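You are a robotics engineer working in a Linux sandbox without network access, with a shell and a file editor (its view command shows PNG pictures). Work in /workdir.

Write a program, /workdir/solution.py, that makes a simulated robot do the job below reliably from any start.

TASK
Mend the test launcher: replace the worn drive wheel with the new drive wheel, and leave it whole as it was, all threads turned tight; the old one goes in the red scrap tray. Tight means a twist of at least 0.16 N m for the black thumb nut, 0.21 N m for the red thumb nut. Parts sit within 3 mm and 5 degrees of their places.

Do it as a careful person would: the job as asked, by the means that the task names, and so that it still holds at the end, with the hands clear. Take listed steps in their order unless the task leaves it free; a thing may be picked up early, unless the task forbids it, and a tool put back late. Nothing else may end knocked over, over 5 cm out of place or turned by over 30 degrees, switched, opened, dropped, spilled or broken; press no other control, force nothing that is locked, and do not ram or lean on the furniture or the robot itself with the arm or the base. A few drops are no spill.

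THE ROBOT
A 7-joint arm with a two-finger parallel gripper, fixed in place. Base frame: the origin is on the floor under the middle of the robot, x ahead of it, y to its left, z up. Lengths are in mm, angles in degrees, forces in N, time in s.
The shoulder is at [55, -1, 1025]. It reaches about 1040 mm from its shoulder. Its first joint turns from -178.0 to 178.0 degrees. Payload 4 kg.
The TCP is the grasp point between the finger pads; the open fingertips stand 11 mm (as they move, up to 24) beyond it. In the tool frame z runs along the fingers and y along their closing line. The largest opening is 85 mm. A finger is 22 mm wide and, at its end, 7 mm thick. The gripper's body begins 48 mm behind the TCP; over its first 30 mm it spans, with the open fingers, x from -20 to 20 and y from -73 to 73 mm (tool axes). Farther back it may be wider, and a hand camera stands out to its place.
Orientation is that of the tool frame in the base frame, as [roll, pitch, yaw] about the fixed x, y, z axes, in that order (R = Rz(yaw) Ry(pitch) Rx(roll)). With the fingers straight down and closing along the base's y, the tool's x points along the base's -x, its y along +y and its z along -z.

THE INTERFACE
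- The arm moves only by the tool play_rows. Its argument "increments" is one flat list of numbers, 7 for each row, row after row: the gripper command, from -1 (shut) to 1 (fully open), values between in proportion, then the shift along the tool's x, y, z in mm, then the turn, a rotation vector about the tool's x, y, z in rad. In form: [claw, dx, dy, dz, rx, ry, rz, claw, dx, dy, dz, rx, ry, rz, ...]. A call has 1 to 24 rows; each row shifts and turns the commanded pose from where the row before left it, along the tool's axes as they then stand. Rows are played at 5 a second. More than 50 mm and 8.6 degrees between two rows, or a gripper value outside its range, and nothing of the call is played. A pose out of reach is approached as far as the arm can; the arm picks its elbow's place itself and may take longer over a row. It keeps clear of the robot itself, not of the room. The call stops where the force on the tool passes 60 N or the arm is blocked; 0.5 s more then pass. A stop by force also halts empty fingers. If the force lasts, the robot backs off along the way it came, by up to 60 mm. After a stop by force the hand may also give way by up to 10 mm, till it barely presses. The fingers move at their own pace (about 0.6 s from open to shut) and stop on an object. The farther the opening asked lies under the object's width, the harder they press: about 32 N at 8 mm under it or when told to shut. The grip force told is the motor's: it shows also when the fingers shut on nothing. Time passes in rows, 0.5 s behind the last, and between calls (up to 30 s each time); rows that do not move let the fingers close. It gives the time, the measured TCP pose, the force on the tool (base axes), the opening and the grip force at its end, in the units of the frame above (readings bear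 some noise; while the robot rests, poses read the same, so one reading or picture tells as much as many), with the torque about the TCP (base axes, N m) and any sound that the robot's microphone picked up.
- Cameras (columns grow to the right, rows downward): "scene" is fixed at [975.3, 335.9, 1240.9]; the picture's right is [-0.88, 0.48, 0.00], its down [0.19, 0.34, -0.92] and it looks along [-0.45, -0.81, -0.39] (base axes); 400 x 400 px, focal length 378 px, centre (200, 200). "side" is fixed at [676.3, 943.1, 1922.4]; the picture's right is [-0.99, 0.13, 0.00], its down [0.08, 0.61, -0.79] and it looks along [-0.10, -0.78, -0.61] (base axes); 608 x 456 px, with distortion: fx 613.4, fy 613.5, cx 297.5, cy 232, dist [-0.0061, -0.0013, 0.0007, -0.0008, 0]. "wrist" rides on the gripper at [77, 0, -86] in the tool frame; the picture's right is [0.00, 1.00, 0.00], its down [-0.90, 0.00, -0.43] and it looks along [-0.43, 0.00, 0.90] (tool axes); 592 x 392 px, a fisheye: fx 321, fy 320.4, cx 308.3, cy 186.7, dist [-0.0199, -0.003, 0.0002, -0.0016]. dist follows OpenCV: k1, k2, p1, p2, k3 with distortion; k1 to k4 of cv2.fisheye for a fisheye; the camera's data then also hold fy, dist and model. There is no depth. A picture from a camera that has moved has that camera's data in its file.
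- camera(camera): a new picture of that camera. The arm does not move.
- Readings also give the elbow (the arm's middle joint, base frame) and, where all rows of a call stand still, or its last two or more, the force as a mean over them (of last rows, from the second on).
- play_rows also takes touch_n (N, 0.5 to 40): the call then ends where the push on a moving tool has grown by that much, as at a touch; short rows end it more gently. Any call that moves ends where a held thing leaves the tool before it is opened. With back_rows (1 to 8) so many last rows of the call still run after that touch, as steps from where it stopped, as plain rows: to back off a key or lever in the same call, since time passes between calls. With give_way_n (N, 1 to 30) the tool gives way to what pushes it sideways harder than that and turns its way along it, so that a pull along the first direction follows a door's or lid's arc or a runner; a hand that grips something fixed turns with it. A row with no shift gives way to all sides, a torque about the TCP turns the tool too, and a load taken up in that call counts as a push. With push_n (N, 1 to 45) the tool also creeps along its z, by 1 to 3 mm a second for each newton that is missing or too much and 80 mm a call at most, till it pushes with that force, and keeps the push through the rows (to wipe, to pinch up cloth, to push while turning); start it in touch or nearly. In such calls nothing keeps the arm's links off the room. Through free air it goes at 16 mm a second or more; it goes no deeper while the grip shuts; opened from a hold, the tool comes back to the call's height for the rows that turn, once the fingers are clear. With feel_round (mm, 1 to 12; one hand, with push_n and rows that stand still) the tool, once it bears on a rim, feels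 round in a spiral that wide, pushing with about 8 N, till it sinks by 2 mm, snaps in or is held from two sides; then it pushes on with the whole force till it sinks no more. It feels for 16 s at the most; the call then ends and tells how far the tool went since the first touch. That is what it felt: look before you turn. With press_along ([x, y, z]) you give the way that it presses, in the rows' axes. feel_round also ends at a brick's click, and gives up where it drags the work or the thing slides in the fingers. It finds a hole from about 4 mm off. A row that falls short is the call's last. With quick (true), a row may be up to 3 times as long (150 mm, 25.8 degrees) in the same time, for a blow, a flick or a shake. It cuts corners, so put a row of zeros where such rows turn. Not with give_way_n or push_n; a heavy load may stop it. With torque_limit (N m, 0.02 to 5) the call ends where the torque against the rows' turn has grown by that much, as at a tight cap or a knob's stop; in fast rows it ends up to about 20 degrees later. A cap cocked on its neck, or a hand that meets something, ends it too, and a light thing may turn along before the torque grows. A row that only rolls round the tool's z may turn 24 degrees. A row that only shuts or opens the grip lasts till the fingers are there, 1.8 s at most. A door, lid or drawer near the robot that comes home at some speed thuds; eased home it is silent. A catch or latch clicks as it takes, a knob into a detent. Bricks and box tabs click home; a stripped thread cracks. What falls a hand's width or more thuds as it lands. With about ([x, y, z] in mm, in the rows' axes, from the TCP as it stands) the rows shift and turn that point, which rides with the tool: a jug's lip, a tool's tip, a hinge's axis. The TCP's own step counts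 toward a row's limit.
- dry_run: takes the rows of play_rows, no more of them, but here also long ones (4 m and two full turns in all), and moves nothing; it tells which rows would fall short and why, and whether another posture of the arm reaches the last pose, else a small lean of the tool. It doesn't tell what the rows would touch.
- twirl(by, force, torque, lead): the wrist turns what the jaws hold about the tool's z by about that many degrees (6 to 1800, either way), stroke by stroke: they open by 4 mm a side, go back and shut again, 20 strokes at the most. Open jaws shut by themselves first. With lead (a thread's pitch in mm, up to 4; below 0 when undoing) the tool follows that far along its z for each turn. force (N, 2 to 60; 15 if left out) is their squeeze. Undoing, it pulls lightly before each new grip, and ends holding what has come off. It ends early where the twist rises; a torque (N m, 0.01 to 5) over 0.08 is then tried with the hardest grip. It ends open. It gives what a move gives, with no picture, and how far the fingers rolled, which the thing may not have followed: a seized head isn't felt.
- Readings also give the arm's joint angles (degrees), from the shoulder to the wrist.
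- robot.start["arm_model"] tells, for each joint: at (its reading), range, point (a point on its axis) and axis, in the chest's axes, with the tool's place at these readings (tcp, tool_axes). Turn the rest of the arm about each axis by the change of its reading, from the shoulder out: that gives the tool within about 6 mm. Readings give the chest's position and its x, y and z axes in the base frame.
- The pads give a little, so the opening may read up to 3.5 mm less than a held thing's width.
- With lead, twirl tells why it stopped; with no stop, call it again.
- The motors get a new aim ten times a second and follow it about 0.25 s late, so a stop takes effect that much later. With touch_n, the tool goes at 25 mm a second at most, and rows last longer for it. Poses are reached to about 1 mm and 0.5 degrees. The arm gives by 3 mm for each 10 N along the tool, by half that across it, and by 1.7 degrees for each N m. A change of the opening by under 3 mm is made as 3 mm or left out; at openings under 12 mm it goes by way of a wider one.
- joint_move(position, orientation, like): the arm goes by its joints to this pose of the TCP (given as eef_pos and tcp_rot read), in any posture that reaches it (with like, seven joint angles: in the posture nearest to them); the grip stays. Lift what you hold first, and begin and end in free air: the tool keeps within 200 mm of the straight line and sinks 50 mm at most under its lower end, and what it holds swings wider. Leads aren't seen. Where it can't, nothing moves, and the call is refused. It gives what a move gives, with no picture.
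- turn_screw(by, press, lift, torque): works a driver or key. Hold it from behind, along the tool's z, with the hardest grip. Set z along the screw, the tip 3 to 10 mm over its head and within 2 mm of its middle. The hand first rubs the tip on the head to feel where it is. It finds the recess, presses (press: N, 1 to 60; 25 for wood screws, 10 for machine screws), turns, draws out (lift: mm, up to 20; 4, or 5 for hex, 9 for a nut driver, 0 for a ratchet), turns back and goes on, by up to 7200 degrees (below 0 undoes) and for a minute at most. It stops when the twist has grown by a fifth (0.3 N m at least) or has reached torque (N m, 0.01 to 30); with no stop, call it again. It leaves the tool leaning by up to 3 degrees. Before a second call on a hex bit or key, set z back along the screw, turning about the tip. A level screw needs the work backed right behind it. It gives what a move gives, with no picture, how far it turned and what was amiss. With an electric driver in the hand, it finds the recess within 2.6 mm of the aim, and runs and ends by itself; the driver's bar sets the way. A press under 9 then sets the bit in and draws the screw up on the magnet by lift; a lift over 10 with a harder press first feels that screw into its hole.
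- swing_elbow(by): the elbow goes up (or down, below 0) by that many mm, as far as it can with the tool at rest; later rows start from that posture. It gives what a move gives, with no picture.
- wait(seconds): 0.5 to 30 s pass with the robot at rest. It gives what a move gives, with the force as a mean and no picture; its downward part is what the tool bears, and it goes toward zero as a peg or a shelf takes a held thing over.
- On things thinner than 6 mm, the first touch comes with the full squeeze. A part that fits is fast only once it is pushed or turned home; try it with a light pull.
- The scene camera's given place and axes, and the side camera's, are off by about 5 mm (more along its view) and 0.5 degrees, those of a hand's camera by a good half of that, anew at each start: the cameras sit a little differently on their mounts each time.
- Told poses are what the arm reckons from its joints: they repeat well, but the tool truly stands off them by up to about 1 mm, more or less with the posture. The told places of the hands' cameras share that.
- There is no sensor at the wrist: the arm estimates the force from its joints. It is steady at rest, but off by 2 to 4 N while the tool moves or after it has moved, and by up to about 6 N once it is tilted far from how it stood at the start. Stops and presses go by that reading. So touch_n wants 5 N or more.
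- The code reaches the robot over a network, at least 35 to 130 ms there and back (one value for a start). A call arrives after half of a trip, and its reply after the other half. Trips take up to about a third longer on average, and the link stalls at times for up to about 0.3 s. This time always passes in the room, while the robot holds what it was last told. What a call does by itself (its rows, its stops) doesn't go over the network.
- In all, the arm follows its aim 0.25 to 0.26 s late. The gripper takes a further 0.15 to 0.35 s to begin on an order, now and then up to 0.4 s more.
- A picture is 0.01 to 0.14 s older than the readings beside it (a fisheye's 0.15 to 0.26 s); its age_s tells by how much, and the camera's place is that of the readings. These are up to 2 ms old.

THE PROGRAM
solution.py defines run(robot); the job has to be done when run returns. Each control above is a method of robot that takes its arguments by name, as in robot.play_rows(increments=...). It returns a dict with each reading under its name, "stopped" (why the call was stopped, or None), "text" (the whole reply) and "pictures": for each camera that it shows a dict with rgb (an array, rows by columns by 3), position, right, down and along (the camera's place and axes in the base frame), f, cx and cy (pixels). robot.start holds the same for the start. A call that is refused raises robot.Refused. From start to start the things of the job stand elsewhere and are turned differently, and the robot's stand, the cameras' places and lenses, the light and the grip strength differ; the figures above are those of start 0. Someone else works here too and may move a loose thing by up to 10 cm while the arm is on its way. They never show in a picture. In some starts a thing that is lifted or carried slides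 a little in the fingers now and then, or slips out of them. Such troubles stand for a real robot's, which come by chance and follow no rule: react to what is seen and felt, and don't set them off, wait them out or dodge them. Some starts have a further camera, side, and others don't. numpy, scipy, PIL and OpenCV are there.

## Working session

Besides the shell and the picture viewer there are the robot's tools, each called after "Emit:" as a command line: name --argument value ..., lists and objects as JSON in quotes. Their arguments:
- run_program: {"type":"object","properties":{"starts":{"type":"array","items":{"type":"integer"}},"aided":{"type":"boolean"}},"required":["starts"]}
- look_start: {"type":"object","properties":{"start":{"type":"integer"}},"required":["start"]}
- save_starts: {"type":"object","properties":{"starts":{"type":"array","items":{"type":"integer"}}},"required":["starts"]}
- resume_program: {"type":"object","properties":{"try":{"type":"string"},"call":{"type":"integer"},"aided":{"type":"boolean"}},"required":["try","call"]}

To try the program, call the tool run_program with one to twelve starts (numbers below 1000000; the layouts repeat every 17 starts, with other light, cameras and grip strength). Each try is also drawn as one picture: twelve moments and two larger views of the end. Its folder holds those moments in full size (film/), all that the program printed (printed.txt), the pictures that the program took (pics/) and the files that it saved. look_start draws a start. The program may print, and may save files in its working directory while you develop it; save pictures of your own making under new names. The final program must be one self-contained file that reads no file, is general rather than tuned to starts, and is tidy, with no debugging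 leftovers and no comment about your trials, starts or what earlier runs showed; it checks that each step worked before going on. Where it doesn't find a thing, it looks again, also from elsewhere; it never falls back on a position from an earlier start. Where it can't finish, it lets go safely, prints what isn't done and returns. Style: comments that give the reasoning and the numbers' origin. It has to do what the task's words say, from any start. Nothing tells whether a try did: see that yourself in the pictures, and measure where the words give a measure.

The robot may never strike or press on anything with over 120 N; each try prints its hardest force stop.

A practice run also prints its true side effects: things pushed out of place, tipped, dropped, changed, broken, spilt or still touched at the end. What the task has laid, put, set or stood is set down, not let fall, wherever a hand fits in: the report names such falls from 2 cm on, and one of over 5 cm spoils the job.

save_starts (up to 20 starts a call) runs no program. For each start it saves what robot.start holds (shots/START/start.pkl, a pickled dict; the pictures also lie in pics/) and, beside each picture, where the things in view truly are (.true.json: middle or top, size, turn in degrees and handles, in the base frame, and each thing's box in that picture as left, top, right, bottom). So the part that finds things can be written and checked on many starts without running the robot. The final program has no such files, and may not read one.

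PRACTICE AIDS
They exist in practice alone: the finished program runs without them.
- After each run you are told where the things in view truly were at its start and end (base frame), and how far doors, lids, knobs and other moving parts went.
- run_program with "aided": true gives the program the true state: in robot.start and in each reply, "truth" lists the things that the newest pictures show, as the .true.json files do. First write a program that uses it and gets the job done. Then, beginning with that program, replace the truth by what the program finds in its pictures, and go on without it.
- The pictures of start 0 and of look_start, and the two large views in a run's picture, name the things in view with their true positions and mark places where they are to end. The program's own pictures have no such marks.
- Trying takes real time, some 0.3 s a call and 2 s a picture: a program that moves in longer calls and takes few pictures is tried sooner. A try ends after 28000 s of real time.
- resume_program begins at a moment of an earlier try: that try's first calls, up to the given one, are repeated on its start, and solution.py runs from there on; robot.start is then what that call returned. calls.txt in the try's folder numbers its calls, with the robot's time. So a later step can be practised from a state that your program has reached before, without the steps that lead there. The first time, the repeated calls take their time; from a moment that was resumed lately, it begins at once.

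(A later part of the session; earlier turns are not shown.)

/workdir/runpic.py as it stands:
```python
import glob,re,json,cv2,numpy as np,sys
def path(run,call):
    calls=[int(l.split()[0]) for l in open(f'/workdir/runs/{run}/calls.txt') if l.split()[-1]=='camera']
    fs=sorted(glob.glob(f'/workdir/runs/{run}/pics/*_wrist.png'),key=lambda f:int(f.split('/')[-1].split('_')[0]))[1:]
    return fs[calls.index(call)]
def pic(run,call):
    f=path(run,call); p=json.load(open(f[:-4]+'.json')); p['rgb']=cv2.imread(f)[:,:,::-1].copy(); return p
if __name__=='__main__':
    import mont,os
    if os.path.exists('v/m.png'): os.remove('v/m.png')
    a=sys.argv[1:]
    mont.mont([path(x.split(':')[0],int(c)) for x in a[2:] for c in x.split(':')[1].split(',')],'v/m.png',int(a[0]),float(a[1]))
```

```bash
cd /workdir && L(){ awk -v a=$2 -v b=$3 '$1+0>=a&&$1+0<=b&&$1~/^[0-9]+$/{p=1} $1+0>b&&$1~/^[0-9]+$/{p=0} p' runs/014_start$1/log.txt | cut -c1-215; echo; }; grep -n -B9 -A1 "jaws shut" runs/014_start2/log.txt | cut -c1-200; echo; grep -B5 "jaws shut" runs/014_start7/log.txt | cut -c1-200; echo; grep -B12 -A6 "fell short" runs/014_start16/log.txt | cut -c1-220; echo; L 11 422 445
```

```text
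378-343 t826 fasten>put_on>take>reach_for>lower>centre 1  p [542.3, -285.0, 792.7] r [180, 0, -135] F [1, 4, 2] T -0.01 op 46.5  
379-344 t826 fasten>put_on>take>reach_for>lower>centre 1  p [542.2, -284.9, 792.5] r [180, 0, -135] F [1, 3, 2] T -0.02 op 46.5  
380-345 t828 fasten>put_on>take>reach_for>lower 7 {'touch_n': 10} p [542.2, -285.2, 767.6] r [180, 0, -135] F [2, 2, 2] T 0.15 op 46.5  
381-346 t829 fasten>put_on>take>reach_for>lower>centre 1  p [542.3, -284.3, 767.8] r [180, 0, -135] F [1, 2, 1] T 0.13 op 46.5  
382-347 t830 fasten>put_on>take>reach_for>lower>centre 1  p [541.8, -285.3, 767.6] r [180, 0, -135] F [1, 2, 2] T 0.06 op 46.5  
383-348 t831 fasten>put_on>take>reach_for>lower>centre 1  p [541.8, -285.2, 767.4] r [180, 0, -135] F [1, 2, 2] T 0.06 op 46.5  
384-349 t832 fasten>put_on>take>reach_for>lower>centre 1  p [542.4, -284.3, 767.7] r [180, 0, -135] F [0, 3, 2] T -0.02 op 46.5  
385-350 t834 fasten>put_on>take>grip>jaws 1  p [542.3, -284.4, 766.9] r [180, 0, -135] F [0, 2, 0] T -0.01 op 0.0  
386-351 t835 fasten>put_on>take>grip>jaws 1  p [542.4, -284.4, 767.0] r [180, 0, -135] F [0, 2, 0] T 0.0 op 46.5  
387:>>> Trying again: the jaws shut to 46 mm.
388-352 t837 fasten>put_on>take>reach_for>jaws 1  p [542.4, -284.5, 767.0] r [180, 0, -135] F [0, 2, 0] T -0.01 op 85.0  

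237 t550 fasten>put_on>take>reach_for>lower>centre 1  p [297.1, -624.8, 792.4] r [-180, 0, -135] F [-1, 0, -2] T -0.03 op 46.4  
238 t550 fasten>put_on>take>reach_for>lower>centre 1  p [297.0, -624.8, 792.3] r [-180, 0, -135] F [-1, 0, -2] T -0.04 op 46.4  
239 t552 fasten>put_on>take>reach_for>lower 7 {'touch_n': 10} p [296.9, -624.7, 766.0] r [-180, 0, -135] F [0, -1, 0] T 0.04 op 46.4  
240 t554 fasten>put_on>take>grip>jaws 1  p [296.7, -625.0, 766.4] r [-180, 0, -135] F [0, -1, 1] T 0.02 op 0.0  
241 t556 fasten>put_on>take>grip>jaws 1  p [296.7, -625.0, 766.4] r [-180, 0, -135] F [-1, -1, 1] T 0.03 op 46.0  
>>> Trying again: the jaws shut to 46 mm.

425 t1043 fasten>put_on>centre 1  p [416.7, -559.7, 901.6] r [180, 0, 0] F [1, -1, 0] T 0.09 op 28.8  
426 t1045 fasten>put_on>feel_down 9 {'touch_n': 7} p [417.1, -559.9, 894.0] r [180, 0, 0] F [1, 0, 0] T 0.0 op 28.8 stopped in row 8: the force on the tool changed by as much as was asked; the commanded pose now lies on 
   ## above 4.0
427 t1062 fasten>put_on 5 {'push_n': 8, 'feel_round': 5} p [417.1, -559.4, 887.8] r [-180, -1, -4] F [0, -1, 11] T -0.18 op 28.0  
428 t1063 fasten>put_on 1  p [417.1, -559.4, 887.8] r [180, -1, -4] F [0, -2, 8] T -0.15 op 28.0  
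429 t1065 fasten>put_on>feel_down 3 {'touch_n': 7} p [417.1, -559.3, 887.7] r [180, -1, -4] F [0, -2, 4] T -0.14 op 28.0 stopped in row 3: the force on the tool changed by as much as was asked; the commanded pose now lie
   ## above -2.3
430 t1082 fasten>put_on 5 {'push_n': 8, 'feel_round': 5} p [416.9, -559.1, 887.1] r [180, 0, -7] F [2, -10, 9] T 0.13 op 27.5  
431 t1083 fasten>put_on 1  p [416.9, -559.1, 887.1] r [180, 0, -6] F [2, -10, 7] T 0.08 op 27.5  
432 t1084 fasten>put_on>feel_down 2 {'touch_n': 7} p [416.9, -559.1, 887.1] r [180, 0, -6] F [1, -9, 12] T 0.08 op 27.5  
   ## above -2.9
433 t1086 fasten>put_on 5 {'touch_n': 25} p [417.3, -552.8, 893.9] r [-180, 0, -6] F [-1, -2, 1] T 0.0 op 27.5  
>>> Trying again: the arm fell short.
434 t1087 park>carry_over>travel 1  p [417.2, -553.0, 909.6] r [-180, 0, -6] F [0, 0, 2] T -0.06 op 27.5  
435 t1089 park>carry_over>travel 7  p [307.0, -545.1, 910.6] r [180, 0, 45] F [0, 0, 1] T -0.02 op 27.5  
436 t1090 park>carry_over>travel 3  p [308.0, -545.0, 811.9] r [180, 0, 45] F [-1, 0, -1] T 0.01 op 27.5  
437 t1092 park>look 2  p [307.6, -544.8, 811.6] r [180, 0, 45] F [-1, 0, -1] T 0.01 op 27.5  
438 camera park>look
439 t1092 park>set_down 1  p [308.1, -544.9, 798.4] r [180, 0, 45] F [-1, 0, 2] T 0.02 op 27.5  

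422 t988 fasten>put_on>take>reach_for>lower>centre 1  p [279.3, -531.9, 767.4] r [-180, 0, -75] F [0, 0, 0] T -0.1 op 46.4  
423 t989 fasten>put_on>take>reach_for>lower>centre 1  p [280.0, -532.7, 767.6] r [-180, 0, -75] F [0, 0, -1] T -0.08 op 46.4  
424 t990 fasten>put_on>take>grip>jaws 1  p [280.0, -532.7, 767.5] r [-180, 0, -75] F [0, 0, -1] T -0.08 op 29.1  
425 t991 fasten>put_on>take 3 {'touch_n': 20} p [279.7, -531.8, 776.1] r [-180, 0, -75] F [-1, 1, -2] T -0.05 op 29.1  
426 t993 fasten>put_on>carry_over>travel 5  p [280.2, -531.5, 911.2] r [-180, 0, -75] F [0, 0, -1] T -0.11 op 0.0 stopped in row 5: the held thing left the tool; the commanded pose is now the measured one 
>>> Trying again: stopped in row 5: the held thing left the tool; the commanded pose is now the measured one.
>>> Trying again: the red nut slipped out.
427 t995 fasten>put_on>take>reach_for>jaws 1  p [280.1, -531.7, 911.3] r [-180, 0, -75] F [0, 1, -1] T -0.11 op 85.2  
428 t996 fasten>put_on>take>reach_for>locate>jaws 1  p [280.1, -531.7, 911.3] r [-180, 0, -75] F [0, 1, -1] T -0.1 op 85.2  
429 t997 fasten>put_on>take>reach_for>locate>look_from 4  p [280.2, -531.1, 1044.9] r [-180, 0, -75] F [0, 1, -1] T 0.0 op 84.8  
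430 t999 fasten>put_on>take>reach_for>locate>look_from 6  p [382.1, -551.7, 1045.5] r [180, -25, -45] F [0, 1, -2] T 0.0 op 85.2  
431 t1000 fasten>put_on>take>reach_for>locate>look_from>look 2  p [382.0, -551.4, 1045.3] r [180, -25, -45] F [0, 1, -2] T 0.0 op 85.2  
432 camera fasten>put_on>take>reach_for>locate>look_from>look
433 t1000 fasten>put_on>take>reach_for>locate>look_from 1  p [382.0, -551.4, 1045.1] r [180, -25, -45] F [0, 1, -2] T 0.01 op 85.2  
434 t1003 fasten>put_on>take>reach_for>locate>look_from 11  p [622.4, -311.9, 1045.4] r [180, -25, -45] F [0, 0, -2] T -0.02 op 85.2  
435 t1004 fasten>put_on>take>reach_for>locate>look_from>look 2  p [622.4, -311.8, 1044.8] r [180, -25, -45] F [0, 0, -1] T -0.03 op 85.2  
436 camera fasten>put_on>take>reach_for>locate>look_from>look
437 t1005 fasten>put_on>take>reach_for>locate>look_from 1  p [622.5, -311.8, 1044.9] r [180, -25, -45] F [0, 0, -1] T -0.03 op 85.2  
438 t1007 fasten>put_on>take>reach_for>locate>look_from 6  p [501.4, -431.5, 1044.5] r [180, -25, -45] F [1, 2, -1] T -0.18 op 85.2  
439 t1008 fasten>put_on>take>reach_for>locate>look_from>look 2  p [501.8, -431.3, 1044.6] r [180, -25, -45] F [1, 2, 0] T -0.18 op 85.2  
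440 camera fasten>put_on>take>reach_for>locate>look_from>look
   ## fit 432 <genexpr> red 29.6 from [ 278.67 -533.02  754.76] d [0.35 0.6  0.  ] dyaw 0.0 e 0.8 c 1.0
   ## fit 432 <genexpr> red 29.6 from [ 295.94 -537.96  809.76] d [ 0.37 -0.64  0.  ] dyaw 0.0 e 0.74 c 0.86
   ## fit 432 <genexpr> red 29.6 from [ 628.94 -345.56  809.76] d [4.1  3.92 0.  ] dyaw 0.0 e 0.55 c 1.0
   ## fit 436 <genexpr> red 29.6 from [ 280.3  -532.39  754.76] d [-2.25 -1.1   0.  ] dyaw 0.0 e 0.69 c 0.98
   ## fit 436 <genexpr> red 29.6 from [ 721.84 -233.92  754.76] d [ 0.   -5.13  0.  ] dyaw 0.0 e 0.25 c 0.92
   ## fit 436 <genexpr> red 29.6 from [ 332.1  -505.26  809.76] d [-3.85 -1.36  0.  ] dyaw 0.0 e 0.67 c 0.87
   ## fit 436 <genexpr> red 29.6 from [ 583.7  -391.79  809.76] d [-0.1   0.23  0.  ] dyaw 0.0 e 0.36 c 1.0
   ## fit 440 <genexpr> red 29.6 from [ 280.47 -533.49  754.76] d [-1.54  0.75  0.  ] dyaw 0.0 e 0.78 c 1.0
   ## fit 440 <genexpr> red 29.6 from [ 672.67 -178.29  754.76] d [-4.31  1.69  0.  ] dyaw 0.0 e 0.29 c 0.86
   ## fit 440 <genexpr> red 29.6 from [ 315.   -521.16  809.76] d [-2.46 -0.85  0.  ] dyaw 0.0 e 0.74 c 0.93
   ## fit 440 <genexpr> red 29.6 from [ 608.54 -365.76  809.76] d [ 0.5  -0.42  0.  ] dyaw 0.0 e 0.48 c 1.0
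   ## fit 440 <genexpr> red 29.6 from [ 652.94 -217.76  809.76] d [-4.6   1.07  0.  ] dyaw 0.0 e 0.27 c 0.85
441 t1011 fasten>put_on>take>reach_for>travel 9  p [278.6, -533.0, 880.9] r [-180, 0, -45] F [-1, 1, 1] T 0.04 op 85.2  
442 t1012 fasten>put_on>take>reach_for>travel 3  p [278.6, -532.5, 811.2] r [-180, 0, -45] F [0, 0, 1] T 0.0 op 85.2  
443 t1014 fasten>put_on>take>reach_for>look 2  p [278.5, -532.5, 811.6] r [-180, 0, -45] F [-1, 0, 1] T -0.01 op 85.2  
444 camera fasten>put_on>take>reach_for>look
   ## fit 444 reach_for red 29.6 from [ 279.02 -532.43  754.76] d [0.85 0.   0.  ] dyaw 0.0 e 0.74 c 1.0
445 t1015 fasten>put_on>take>reach_for>lower>jaws 1  p [278.5, -532.5, 811.7] r [-180, 0, -45] F [-1, 0, 1] T -0.01 op 46.0  
```

```bash
cd /workdir && python3 runpic.py 3 0.9 014_start0:284 014_start11:325 014_start6:233 014_start7:245,279 014_start2:355
```

```text
(no output)
```

View /workdir/v/m.png

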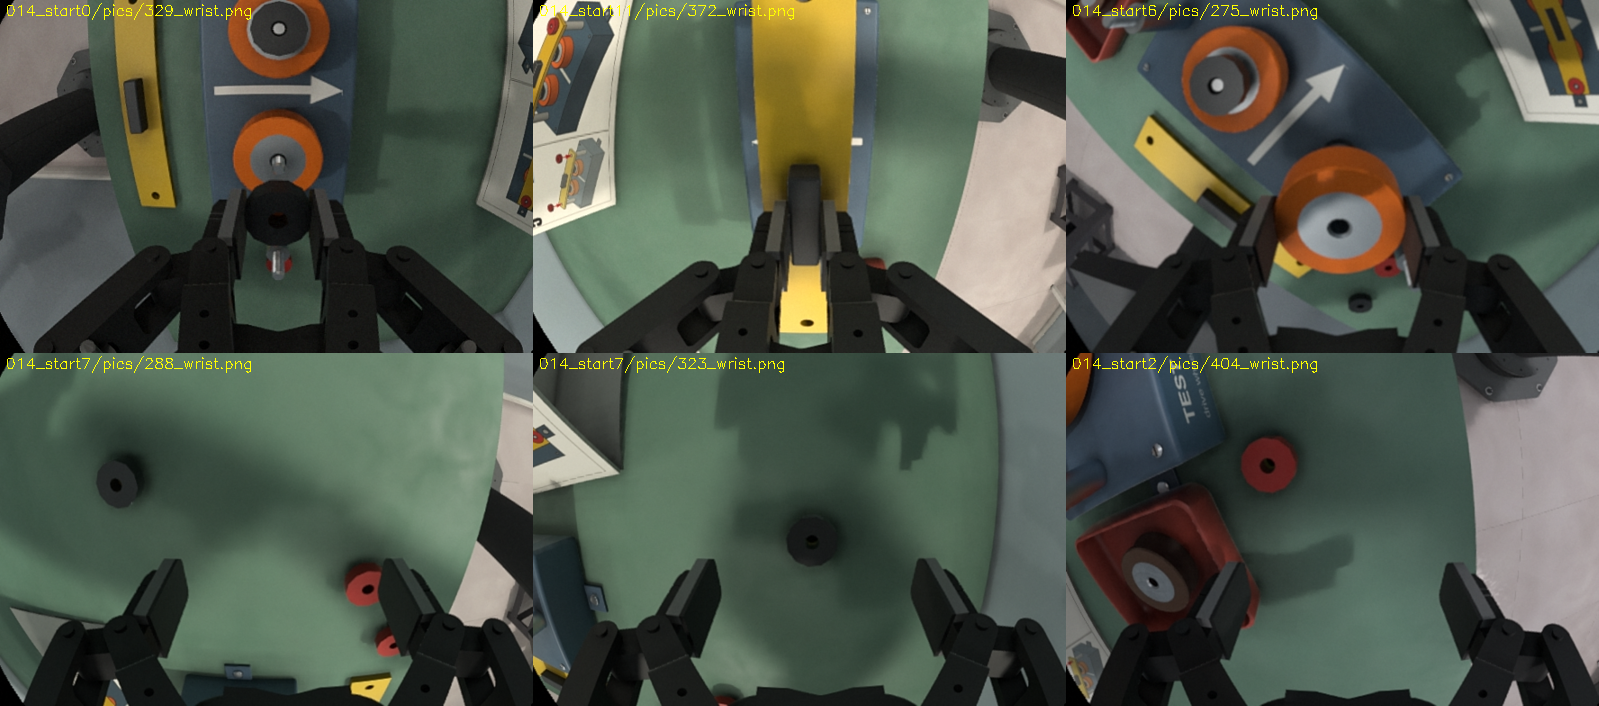

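```bash
cd /workdir && cat p1.py
```

```text
"""Mend the test launcher: swap its worn drive wheel for the new one.

The red nuts, the guard and the worn wheel's black nut come off and wait on the
table. The worn wheel is set down in the scrap tray, the new one goes onto its
shaft, and the other parts go back on in reverse order and are turned tight.

Lengths are in mm, angles in degrees, places in the base frame. The parts' sizes
were measured on the parts; every place is found anew with the cameras.
"""
import itertools
from dataclasses import dataclass, replace

import cv2
import numpy as np
from scipy.optimize import least_squares
from scipy.spatial.transform import Rotation

UP = np.array([0.0, 0.0, 1.0])


class Unfinished(Exception):
    """The job cannot go on."""


class Setback(Unfinished):
    """A step went wrong in a way that a fresh look and a fresh grip may cure."""


def turned(yaw):
    return Rotation.from_euler("z", yaw, degrees=True).as_matrix()


def wrap(angle, period=360.0):
    return (angle + period / 2) % period - period / 2


def apart(a, b):
    """Distance in plan."""
    return np.linalg.norm((np.asarray(a) - b)[..., :2], axis=-1)


def at_level(point, level):
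    return np.array([point[0], point[1], level], float)


def plan_grid(middle, reach, cell):
    steps = np.arange(-int(reach / cell), int(reach / cell) + 1) * cell
    x, y = np.meshgrid(steps, steps)
    return np.dstack([x, y, 0 * x]) + middle


# ------------------------------------------------------------------ the parts

@dataclass(frozen=True)
class Shape:
    """A level, rounded rectangle, placed from the middle of a part's top face."""
    length: float
    width: float
    corner: float = 0.0
    along: float = 0.0
    rise: float = 0.0

    def distance(self, points):
        """Distance in plan from the outline, below 0 inside."""
        a = np.abs(points[..., 0] - self.along) - self.length / 2 + self.corner
        b = np.abs(points[..., 1]) - self.width / 2 + self.corner
        outside = np.hypot(np.maximum(a, 0), np.maximum(b, 0))
        return outside + np.minimum(np.maximum(a, b), 0) - self.corner

    def outline(self):
        """Points along the outline and the outward direction at each."""
        half = np.array([self.length, self.width, 0]) / 2 - [self.corner, self.corner, 0]
        points, normals = [], []
        if self.corner:
            normals = [turned(a)[:, 0] for a in np.arange(5, 360, 10)]
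            points = [np.sign(n) * half + self.corner * n for n in normals]
        for axis, side in itertools.product((0, 1), (-1, 1)):
            normal, count = side * np.eye(3)[axis], int(half[1 - axis] / 2)
            for k in (np.arange(count) + 0.5) * 2 / max(count, 1) - 1:
                points.append(normal * (half + self.corner) + k * half * np.eye(3)[1 - axis])
                normals.append(normal)
        return np.array(points) + [self.along, 0, self.rise], np.array(normals)


def disc(diameter, along=0.0, rise=0.0):
    return Shape(diameter, diameter, diameter / 2, along, rise)


@dataclass(frozen=True)
class Kind:
    colour: str
    face: Shape          # the top face
    marks: tuple         # bores, hub or handle: outlines of other colours on it
    height: float        # from the foot to the top face
    girth: float = 0.0   # width between the fingers
    gape: float = 0.0    # opening on the way in
    bite: float = 0.0    # how far the fingertips reach below the top face

    @property
    def round(self):
        return self.face.length == self.face.width

    @property
    def crown(self):
        """How far the part stands above its top face."""
        return max([0.0] + [mark.rise for mark in self.marks])


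# The launcher: x runs along it from its middle, heights count from the table.
STUD_X, SHAFT_X = 100.0, 41.0
STUD_TOP, SHAFT_TOP = 129.0, 97.0
WHEEL_TOP, BLACK_NUT_TOP, GUARD_TOP, RED_NUT_TOP = 85.0, 100.0, 116.0, 131.0
DECK = Kind(None, Shape(230, 110), (), 55.0)
TABS = Kind(None, Shape(274, 24), (), 5.0)
POST = Kind(None, disc(14), (), STUD_TOP)
SHAFT = Kind(None, disc(12), (), SHAFT_TOP)
PITCH = 1.25  # M8, right-handed
THREAD = 7.8  # a loose nut rests this far above its seat: 6.0 to 6.4 turns

# The bites leave the fingertips 3 to 5 mm above what the part stands on.
RED_NUT = Kind("red", disc(29.6), (disc(8.6),), 15.0, 29.6, 46.0, 12.0)
BLACK_NUT = Kind("black", disc(29.6), (disc(8.6),), 15.0, 29.6, 46.0, 12.0)
WHEEL = Kind("orange", disc(58), (disc(36),), 22.0, 58.0, 76.0, 16.5)
WORN_WHEEL = Kind("brown", disc(58), (disc(36),), 22.0, 58.0, 76.0, 16.5)
GUARD = Kind("yellow", Shape(228, 42),
             (Shape(49, 13, rise=16.0), disc(9.4, -STUD_X), disc(9.4, STUD_X)),
             8.0, 14.0, 40.0, -3.0)
TRAY = Kind("red", Shape(130, 100, 11), (), 30.0)
TRAY_WALL, TRAY_FLOOR = 5.0, 4.0
# The guard as it looks while the red nuts hold it down: the launcher's signature.
CLOSED_GUARD = Kind("yellow", GUARD.face,
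                    (GUARD.marks[0], disc(29.6, -STUD_X, 15.0), disc(29.6, STUD_X, 15.0)), 8.0)


@dataclass(eq=False)
class Part:
    name: str
    kind: Kind
    top: np.ndarray = None  # middle of the top face; None while it is not known
    yaw: float = 0.0

    def distance(self, points, shape=None):
        return (shape or self.kind.face).distance((points - self.top) @ turned(self.yaw))

    def hull(self, margin=0.0):
        """Points round the part's top and foot, and across its underside."""
        points, normals = self.kind.face.outline()
        rim, foot = points + margin * normals, self.kind.height * UP
        return self.top + np.vstack([rim, rim - foot, rim / 2 - foot]) @ turned(self.yaw).T


# --------------------------------------------------------------------- seeing

@dataclass
class Sighting:
    top: np.ndarray
    yaw: float
    edges: float   # how clearly the weakest of its outlines shows, 0 to 1
    colour: float  # share of the face that has the right colour

    @property
    def sure(self):
        """Good colour makes up for faint edges (black in shade), and the reverse (glare)."""
        return self.edges > 0.22 and self.edges + self.colour / 2 > 0.66


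class View:
    """A picture with its camera. mount corrects the camera's told place and axes."""

    def __init__(self, picture, mount=np.zeros(6)):
        self.picture = picture
        self.focal = np.array([picture["f"], picture.get("fy", picture["f"])], float)
        self.middle = np.array([picture["cx"], picture["cy"]], float)
        self.dist = np.array(picture.get("dist", np.zeros(4)), float)
        self.remount(mount)
        rgb = cv2.GaussianBlur(np.asarray(picture["rgb"], np.float32) / 255, (0, 0), 0.7)
        self.lab = cv2.cvtColor(rgb, cv2.COLOR_RGB2Lab)
        self.colours = self.classify(rgb)
        self.open = np.ones(rgb.shape[:2], np.float32)

    @staticmethod
    def classify(rgb):
        """Masks by hue and saturation, which shade and exposure change least."""
        hue, sat, value = cv2.split(cv2.cvtColor(rgb, cv2.COLOR_RGB2HSV))
        hue = wrap(hue - 120) + 120
        green = (hue > 85) & (hue < 178) & (sat > 0.08)
        masks = {
            "red": (hue > -20) & (hue < 13) & (sat > 0.28),
            "orange": (hue > 13) & (hue < 35) & (sat > 0.55),
            "brown": (hue > 5) & (hue < 40) & (sat > 0.15) & (sat < 0.55),
            "yellow": (hue > 35) & (hue < 60) & (sat > 0.4),
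            "green": green,
            "blue": (hue > 185) & (hue < 235) & (sat > 0.15),
            "black": ~green & (sat < 0.2) & (value < 0.5),
        }
        return {name: mask.astype(np.float32) for name, mask in masks.items()}

    def remount(self, mount):
        told = np.array([self.picture[k] for k in ("right", "down", "along")], float).T
        self.origin = np.array(self.picture["position"], float) + told @ mount[:3]
        self.axes = told @ Rotation.from_rotvec(mount[3:]).as_matrix()

    def project(self, points):
        q = (np.asarray(points, float) - self.origin) @ self.axes
        off, k = np.hypot(q[..., 0], q[..., 1]) + 1e-9, self.dist
        # Past 1.3 rad off the axis nothing is in a picture, and the lens models fold back.
        t = np.minimum(np.arctan2(off, q[..., 2]), 1.3)
        if self.picture.get("model") == "fisheye":
            radius = t * (1 + k[0] * t**2 + k[1] * t**4 + k[2] * t**6 + k[3] * t**8)
        else:
            t = np.minimum(np.tan(t), 1.2)
            radius = t * (1 + k[0] * t**2 + k[1] * t**4)
        return self.middle + self.focal * q[..., :2] * (radius / off)[..., None]

    def sample(self, image, points):
        """The image at a two-dimensional array of points; 0 outside the picture."""
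        return cv2.remap(image, self.project(points).astype(np.float32), None, cv2.INTER_LINEAR)

    def behind(self, bodies):
        """What is left of the open picture beside these convex bodies."""
        mask = self.open.copy()
        for points in bodies:
            hull = cv2.convexHull(np.round(self.project(points)).astype(np.int32))
            cv2.fillConvexPoly(mask, hull, 0.0)
            cv2.polylines(mask, [hull], True, 0.0, 3)
        return mask

    def search(self, kind, near, reach, most=4):
        """Rough matches at near's level, best first, as (score, top, yaw).

        The score is how much more of the kind's colour lies on its face than in a
        band round it. Both must be half in view at least.
        """
        cell, band = (kind.face.width / 12, kind.face.width / 4) if kind.round else (6.0, 14.0)
        half = np.hypot(kind.face.length, kind.face.width) / 2 + band
        ground = plan_grid(near, reach + half, cell)
        seen = self.sample(self.open, ground)
        tinted = self.sample(self.colours[kind.colour], ground) * seen

        def share(region):
            kernel = region.astype(np.float32) / region.sum()
            in_view = cv2.filter2D(seen, -1, kernel)
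            return np.where(in_view > 0.5, cv2.filter2D(tinted, -1, kernel) / (in_view + 1e-6), np.nan)

        scores, yaws = [], [0.0] if kind.round else np.arange(0.0, 180.0, 6.0)
        for yaw in yaws:
            local = plan_grid(np.zeros(3), half, cell) @ turned(yaw)
            edge = kind.face.distance(local)
            face = np.all([edge < 0] + [mark.distance(local) > 0 for mark in kind.marks], axis=0)
            scores.append(np.nan_to_num(share(face) - share((edge > 0) & (edge < band))))
        score, found = np.max(scores, axis=0) * (apart(ground, near) <= reach), []
        while len(found) < most and score.max() > 0.25:
            i, j = np.unravel_index(score.argmax(), score.shape)
            found.append((score[i, j], ground[i, j], yaws[np.argmax([s[i, j] for s in scores])]))
            score[apart(ground, ground[i, j]) < 0.6 * kind.face.width] = 0
        return found

    def edges(self, kind, tops, axes, gap):
        """How clearly each outline of the kind shows, for each of many poses.

        Colours are compared gap mm to both sides of the outline, less their change
        along it. The measure levels off, so that one harsh shadow cannot outweigh
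        a whole faint rim. Outlines that are mostly hidden give nan.
        """
        strengths = []
        for shape in (kind.face, *kind.marks):
            points, normals = (np.einsum("kij,nj->kni", axes, a) for a in shape.outline())
            points = points + tops[:, None]
            across, along = (
                np.linalg.norm(self.sample(self.lab, points + gap * way)
                               - self.sample(self.lab, points - gap * way), axis=-1)
                for way in (normals, np.cross(axes[:, None, :, 2], normals)))
            step = np.maximum(across - along, 0)
            seen = self.sample(self.open, points + gap * normals)
            mean = (seen * step / (step + 8)).sum(1) / (seen.sum(1) + 1e-6)
            strengths.append(np.where(seen.mean(1) > 0.25, mean, np.nan))
        return np.array(strengths)

    def fit(self, kind, top, yaw=0.0, span=6.0, depth=0.0):
        """Move the kind's outlines onto the picture's edges, on ever finer grids.

        span is how far off top may be in plan, depth how far along the line of sight.
        """
        pixel = np.linalg.norm(top - self.origin) / self.focal[0]
        sight = (top - self.origin) / abs(top[2] - self.origin[2])
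        lever = np.radians(kind.face.length / 2)
        step = span / 4
        for wide in (4, 2, 1, 1, 1, 1):
            line, few = np.arange(-wide, wide + 1) * step, np.arange(-1, 2) * step
            x, y, z, spin = np.array(list(itertools.product(
                line, line, few * 3 * depth / span if depth else [0.0],
                [0.0] if kind.round else few * 1.5 / lever))).T
            tops = top + np.c_[x, y, 0 * x] + z[:, None] * sight
            axes = Rotation.from_euler("z", (yaw + spin)[:, None], degrees=True).as_matrix()
            strengths = self.edges(kind, tops, axes, max(0.8 * step, 1.2 * pixel))
            best = np.argmax(np.nansum(strengths, axis=0))
            top, yaw, step = tops[best], yaw + spin[best], step * 0.55
        clear = strengths[:, best]
        weakest = 0.0 if np.isnan(clear[0]) else np.nanmin(clear)
        return Sighting(top, yaw, weakest, self.tint(kind, top, yaw))

    def share(self, colour, top, yaw, local):
        """How many of these points about a part, as far as they are in view, have the colour."""
        points = (top + local @ turned(yaw).T)[None]
        seen = self.sample(self.open, points)
        return (self.sample(self.colours[colour], points) * seen).sum() / (seen.sum() + 1e-6)

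    def tint(self, kind, top, yaw=0.0):
        local = plan_grid(np.zeros(3), kind.face.length / 2, kind.face.width / 20)
        face = np.all([kind.face.distance(local) < -1]
                      + [mark.distance(local) > 1 for mark in kind.marks], axis=0)
        return self.share(kind.colour, top, yaw, local[face])

    def ground(self, colour, kind, seen):
        """How much of the ground round a sighting has the colour."""
        points, normals = kind.face.outline()
        return self.share(colour, seen.top, seen.yaw, points + 7 * normals - kind.height / 2 * UP)

    def find(self, kind, near, reach, depth=0.0):
        """The sure sightings of a kind of part at near's level."""
        fits = (self.fit(kind, top, yaw, 8.0, depth) for _, top, yaw in self.search(kind, near, reach))
        return [sighting for sighting in fits if sighting.sure]

    def launchers(self, levels):
        """Rough matches of the closed guard at any of these levels, best first."""
        found = []
        for level in levels:
            ahead = self.axes[:, 2] * (level - self.origin[2]) / self.axes[2, 2]
            found += self.search(CLOSED_GUARD, self.origin + ahead, 500.0, 2)
        return sorted(found, key=lambda match: -match[0])
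```

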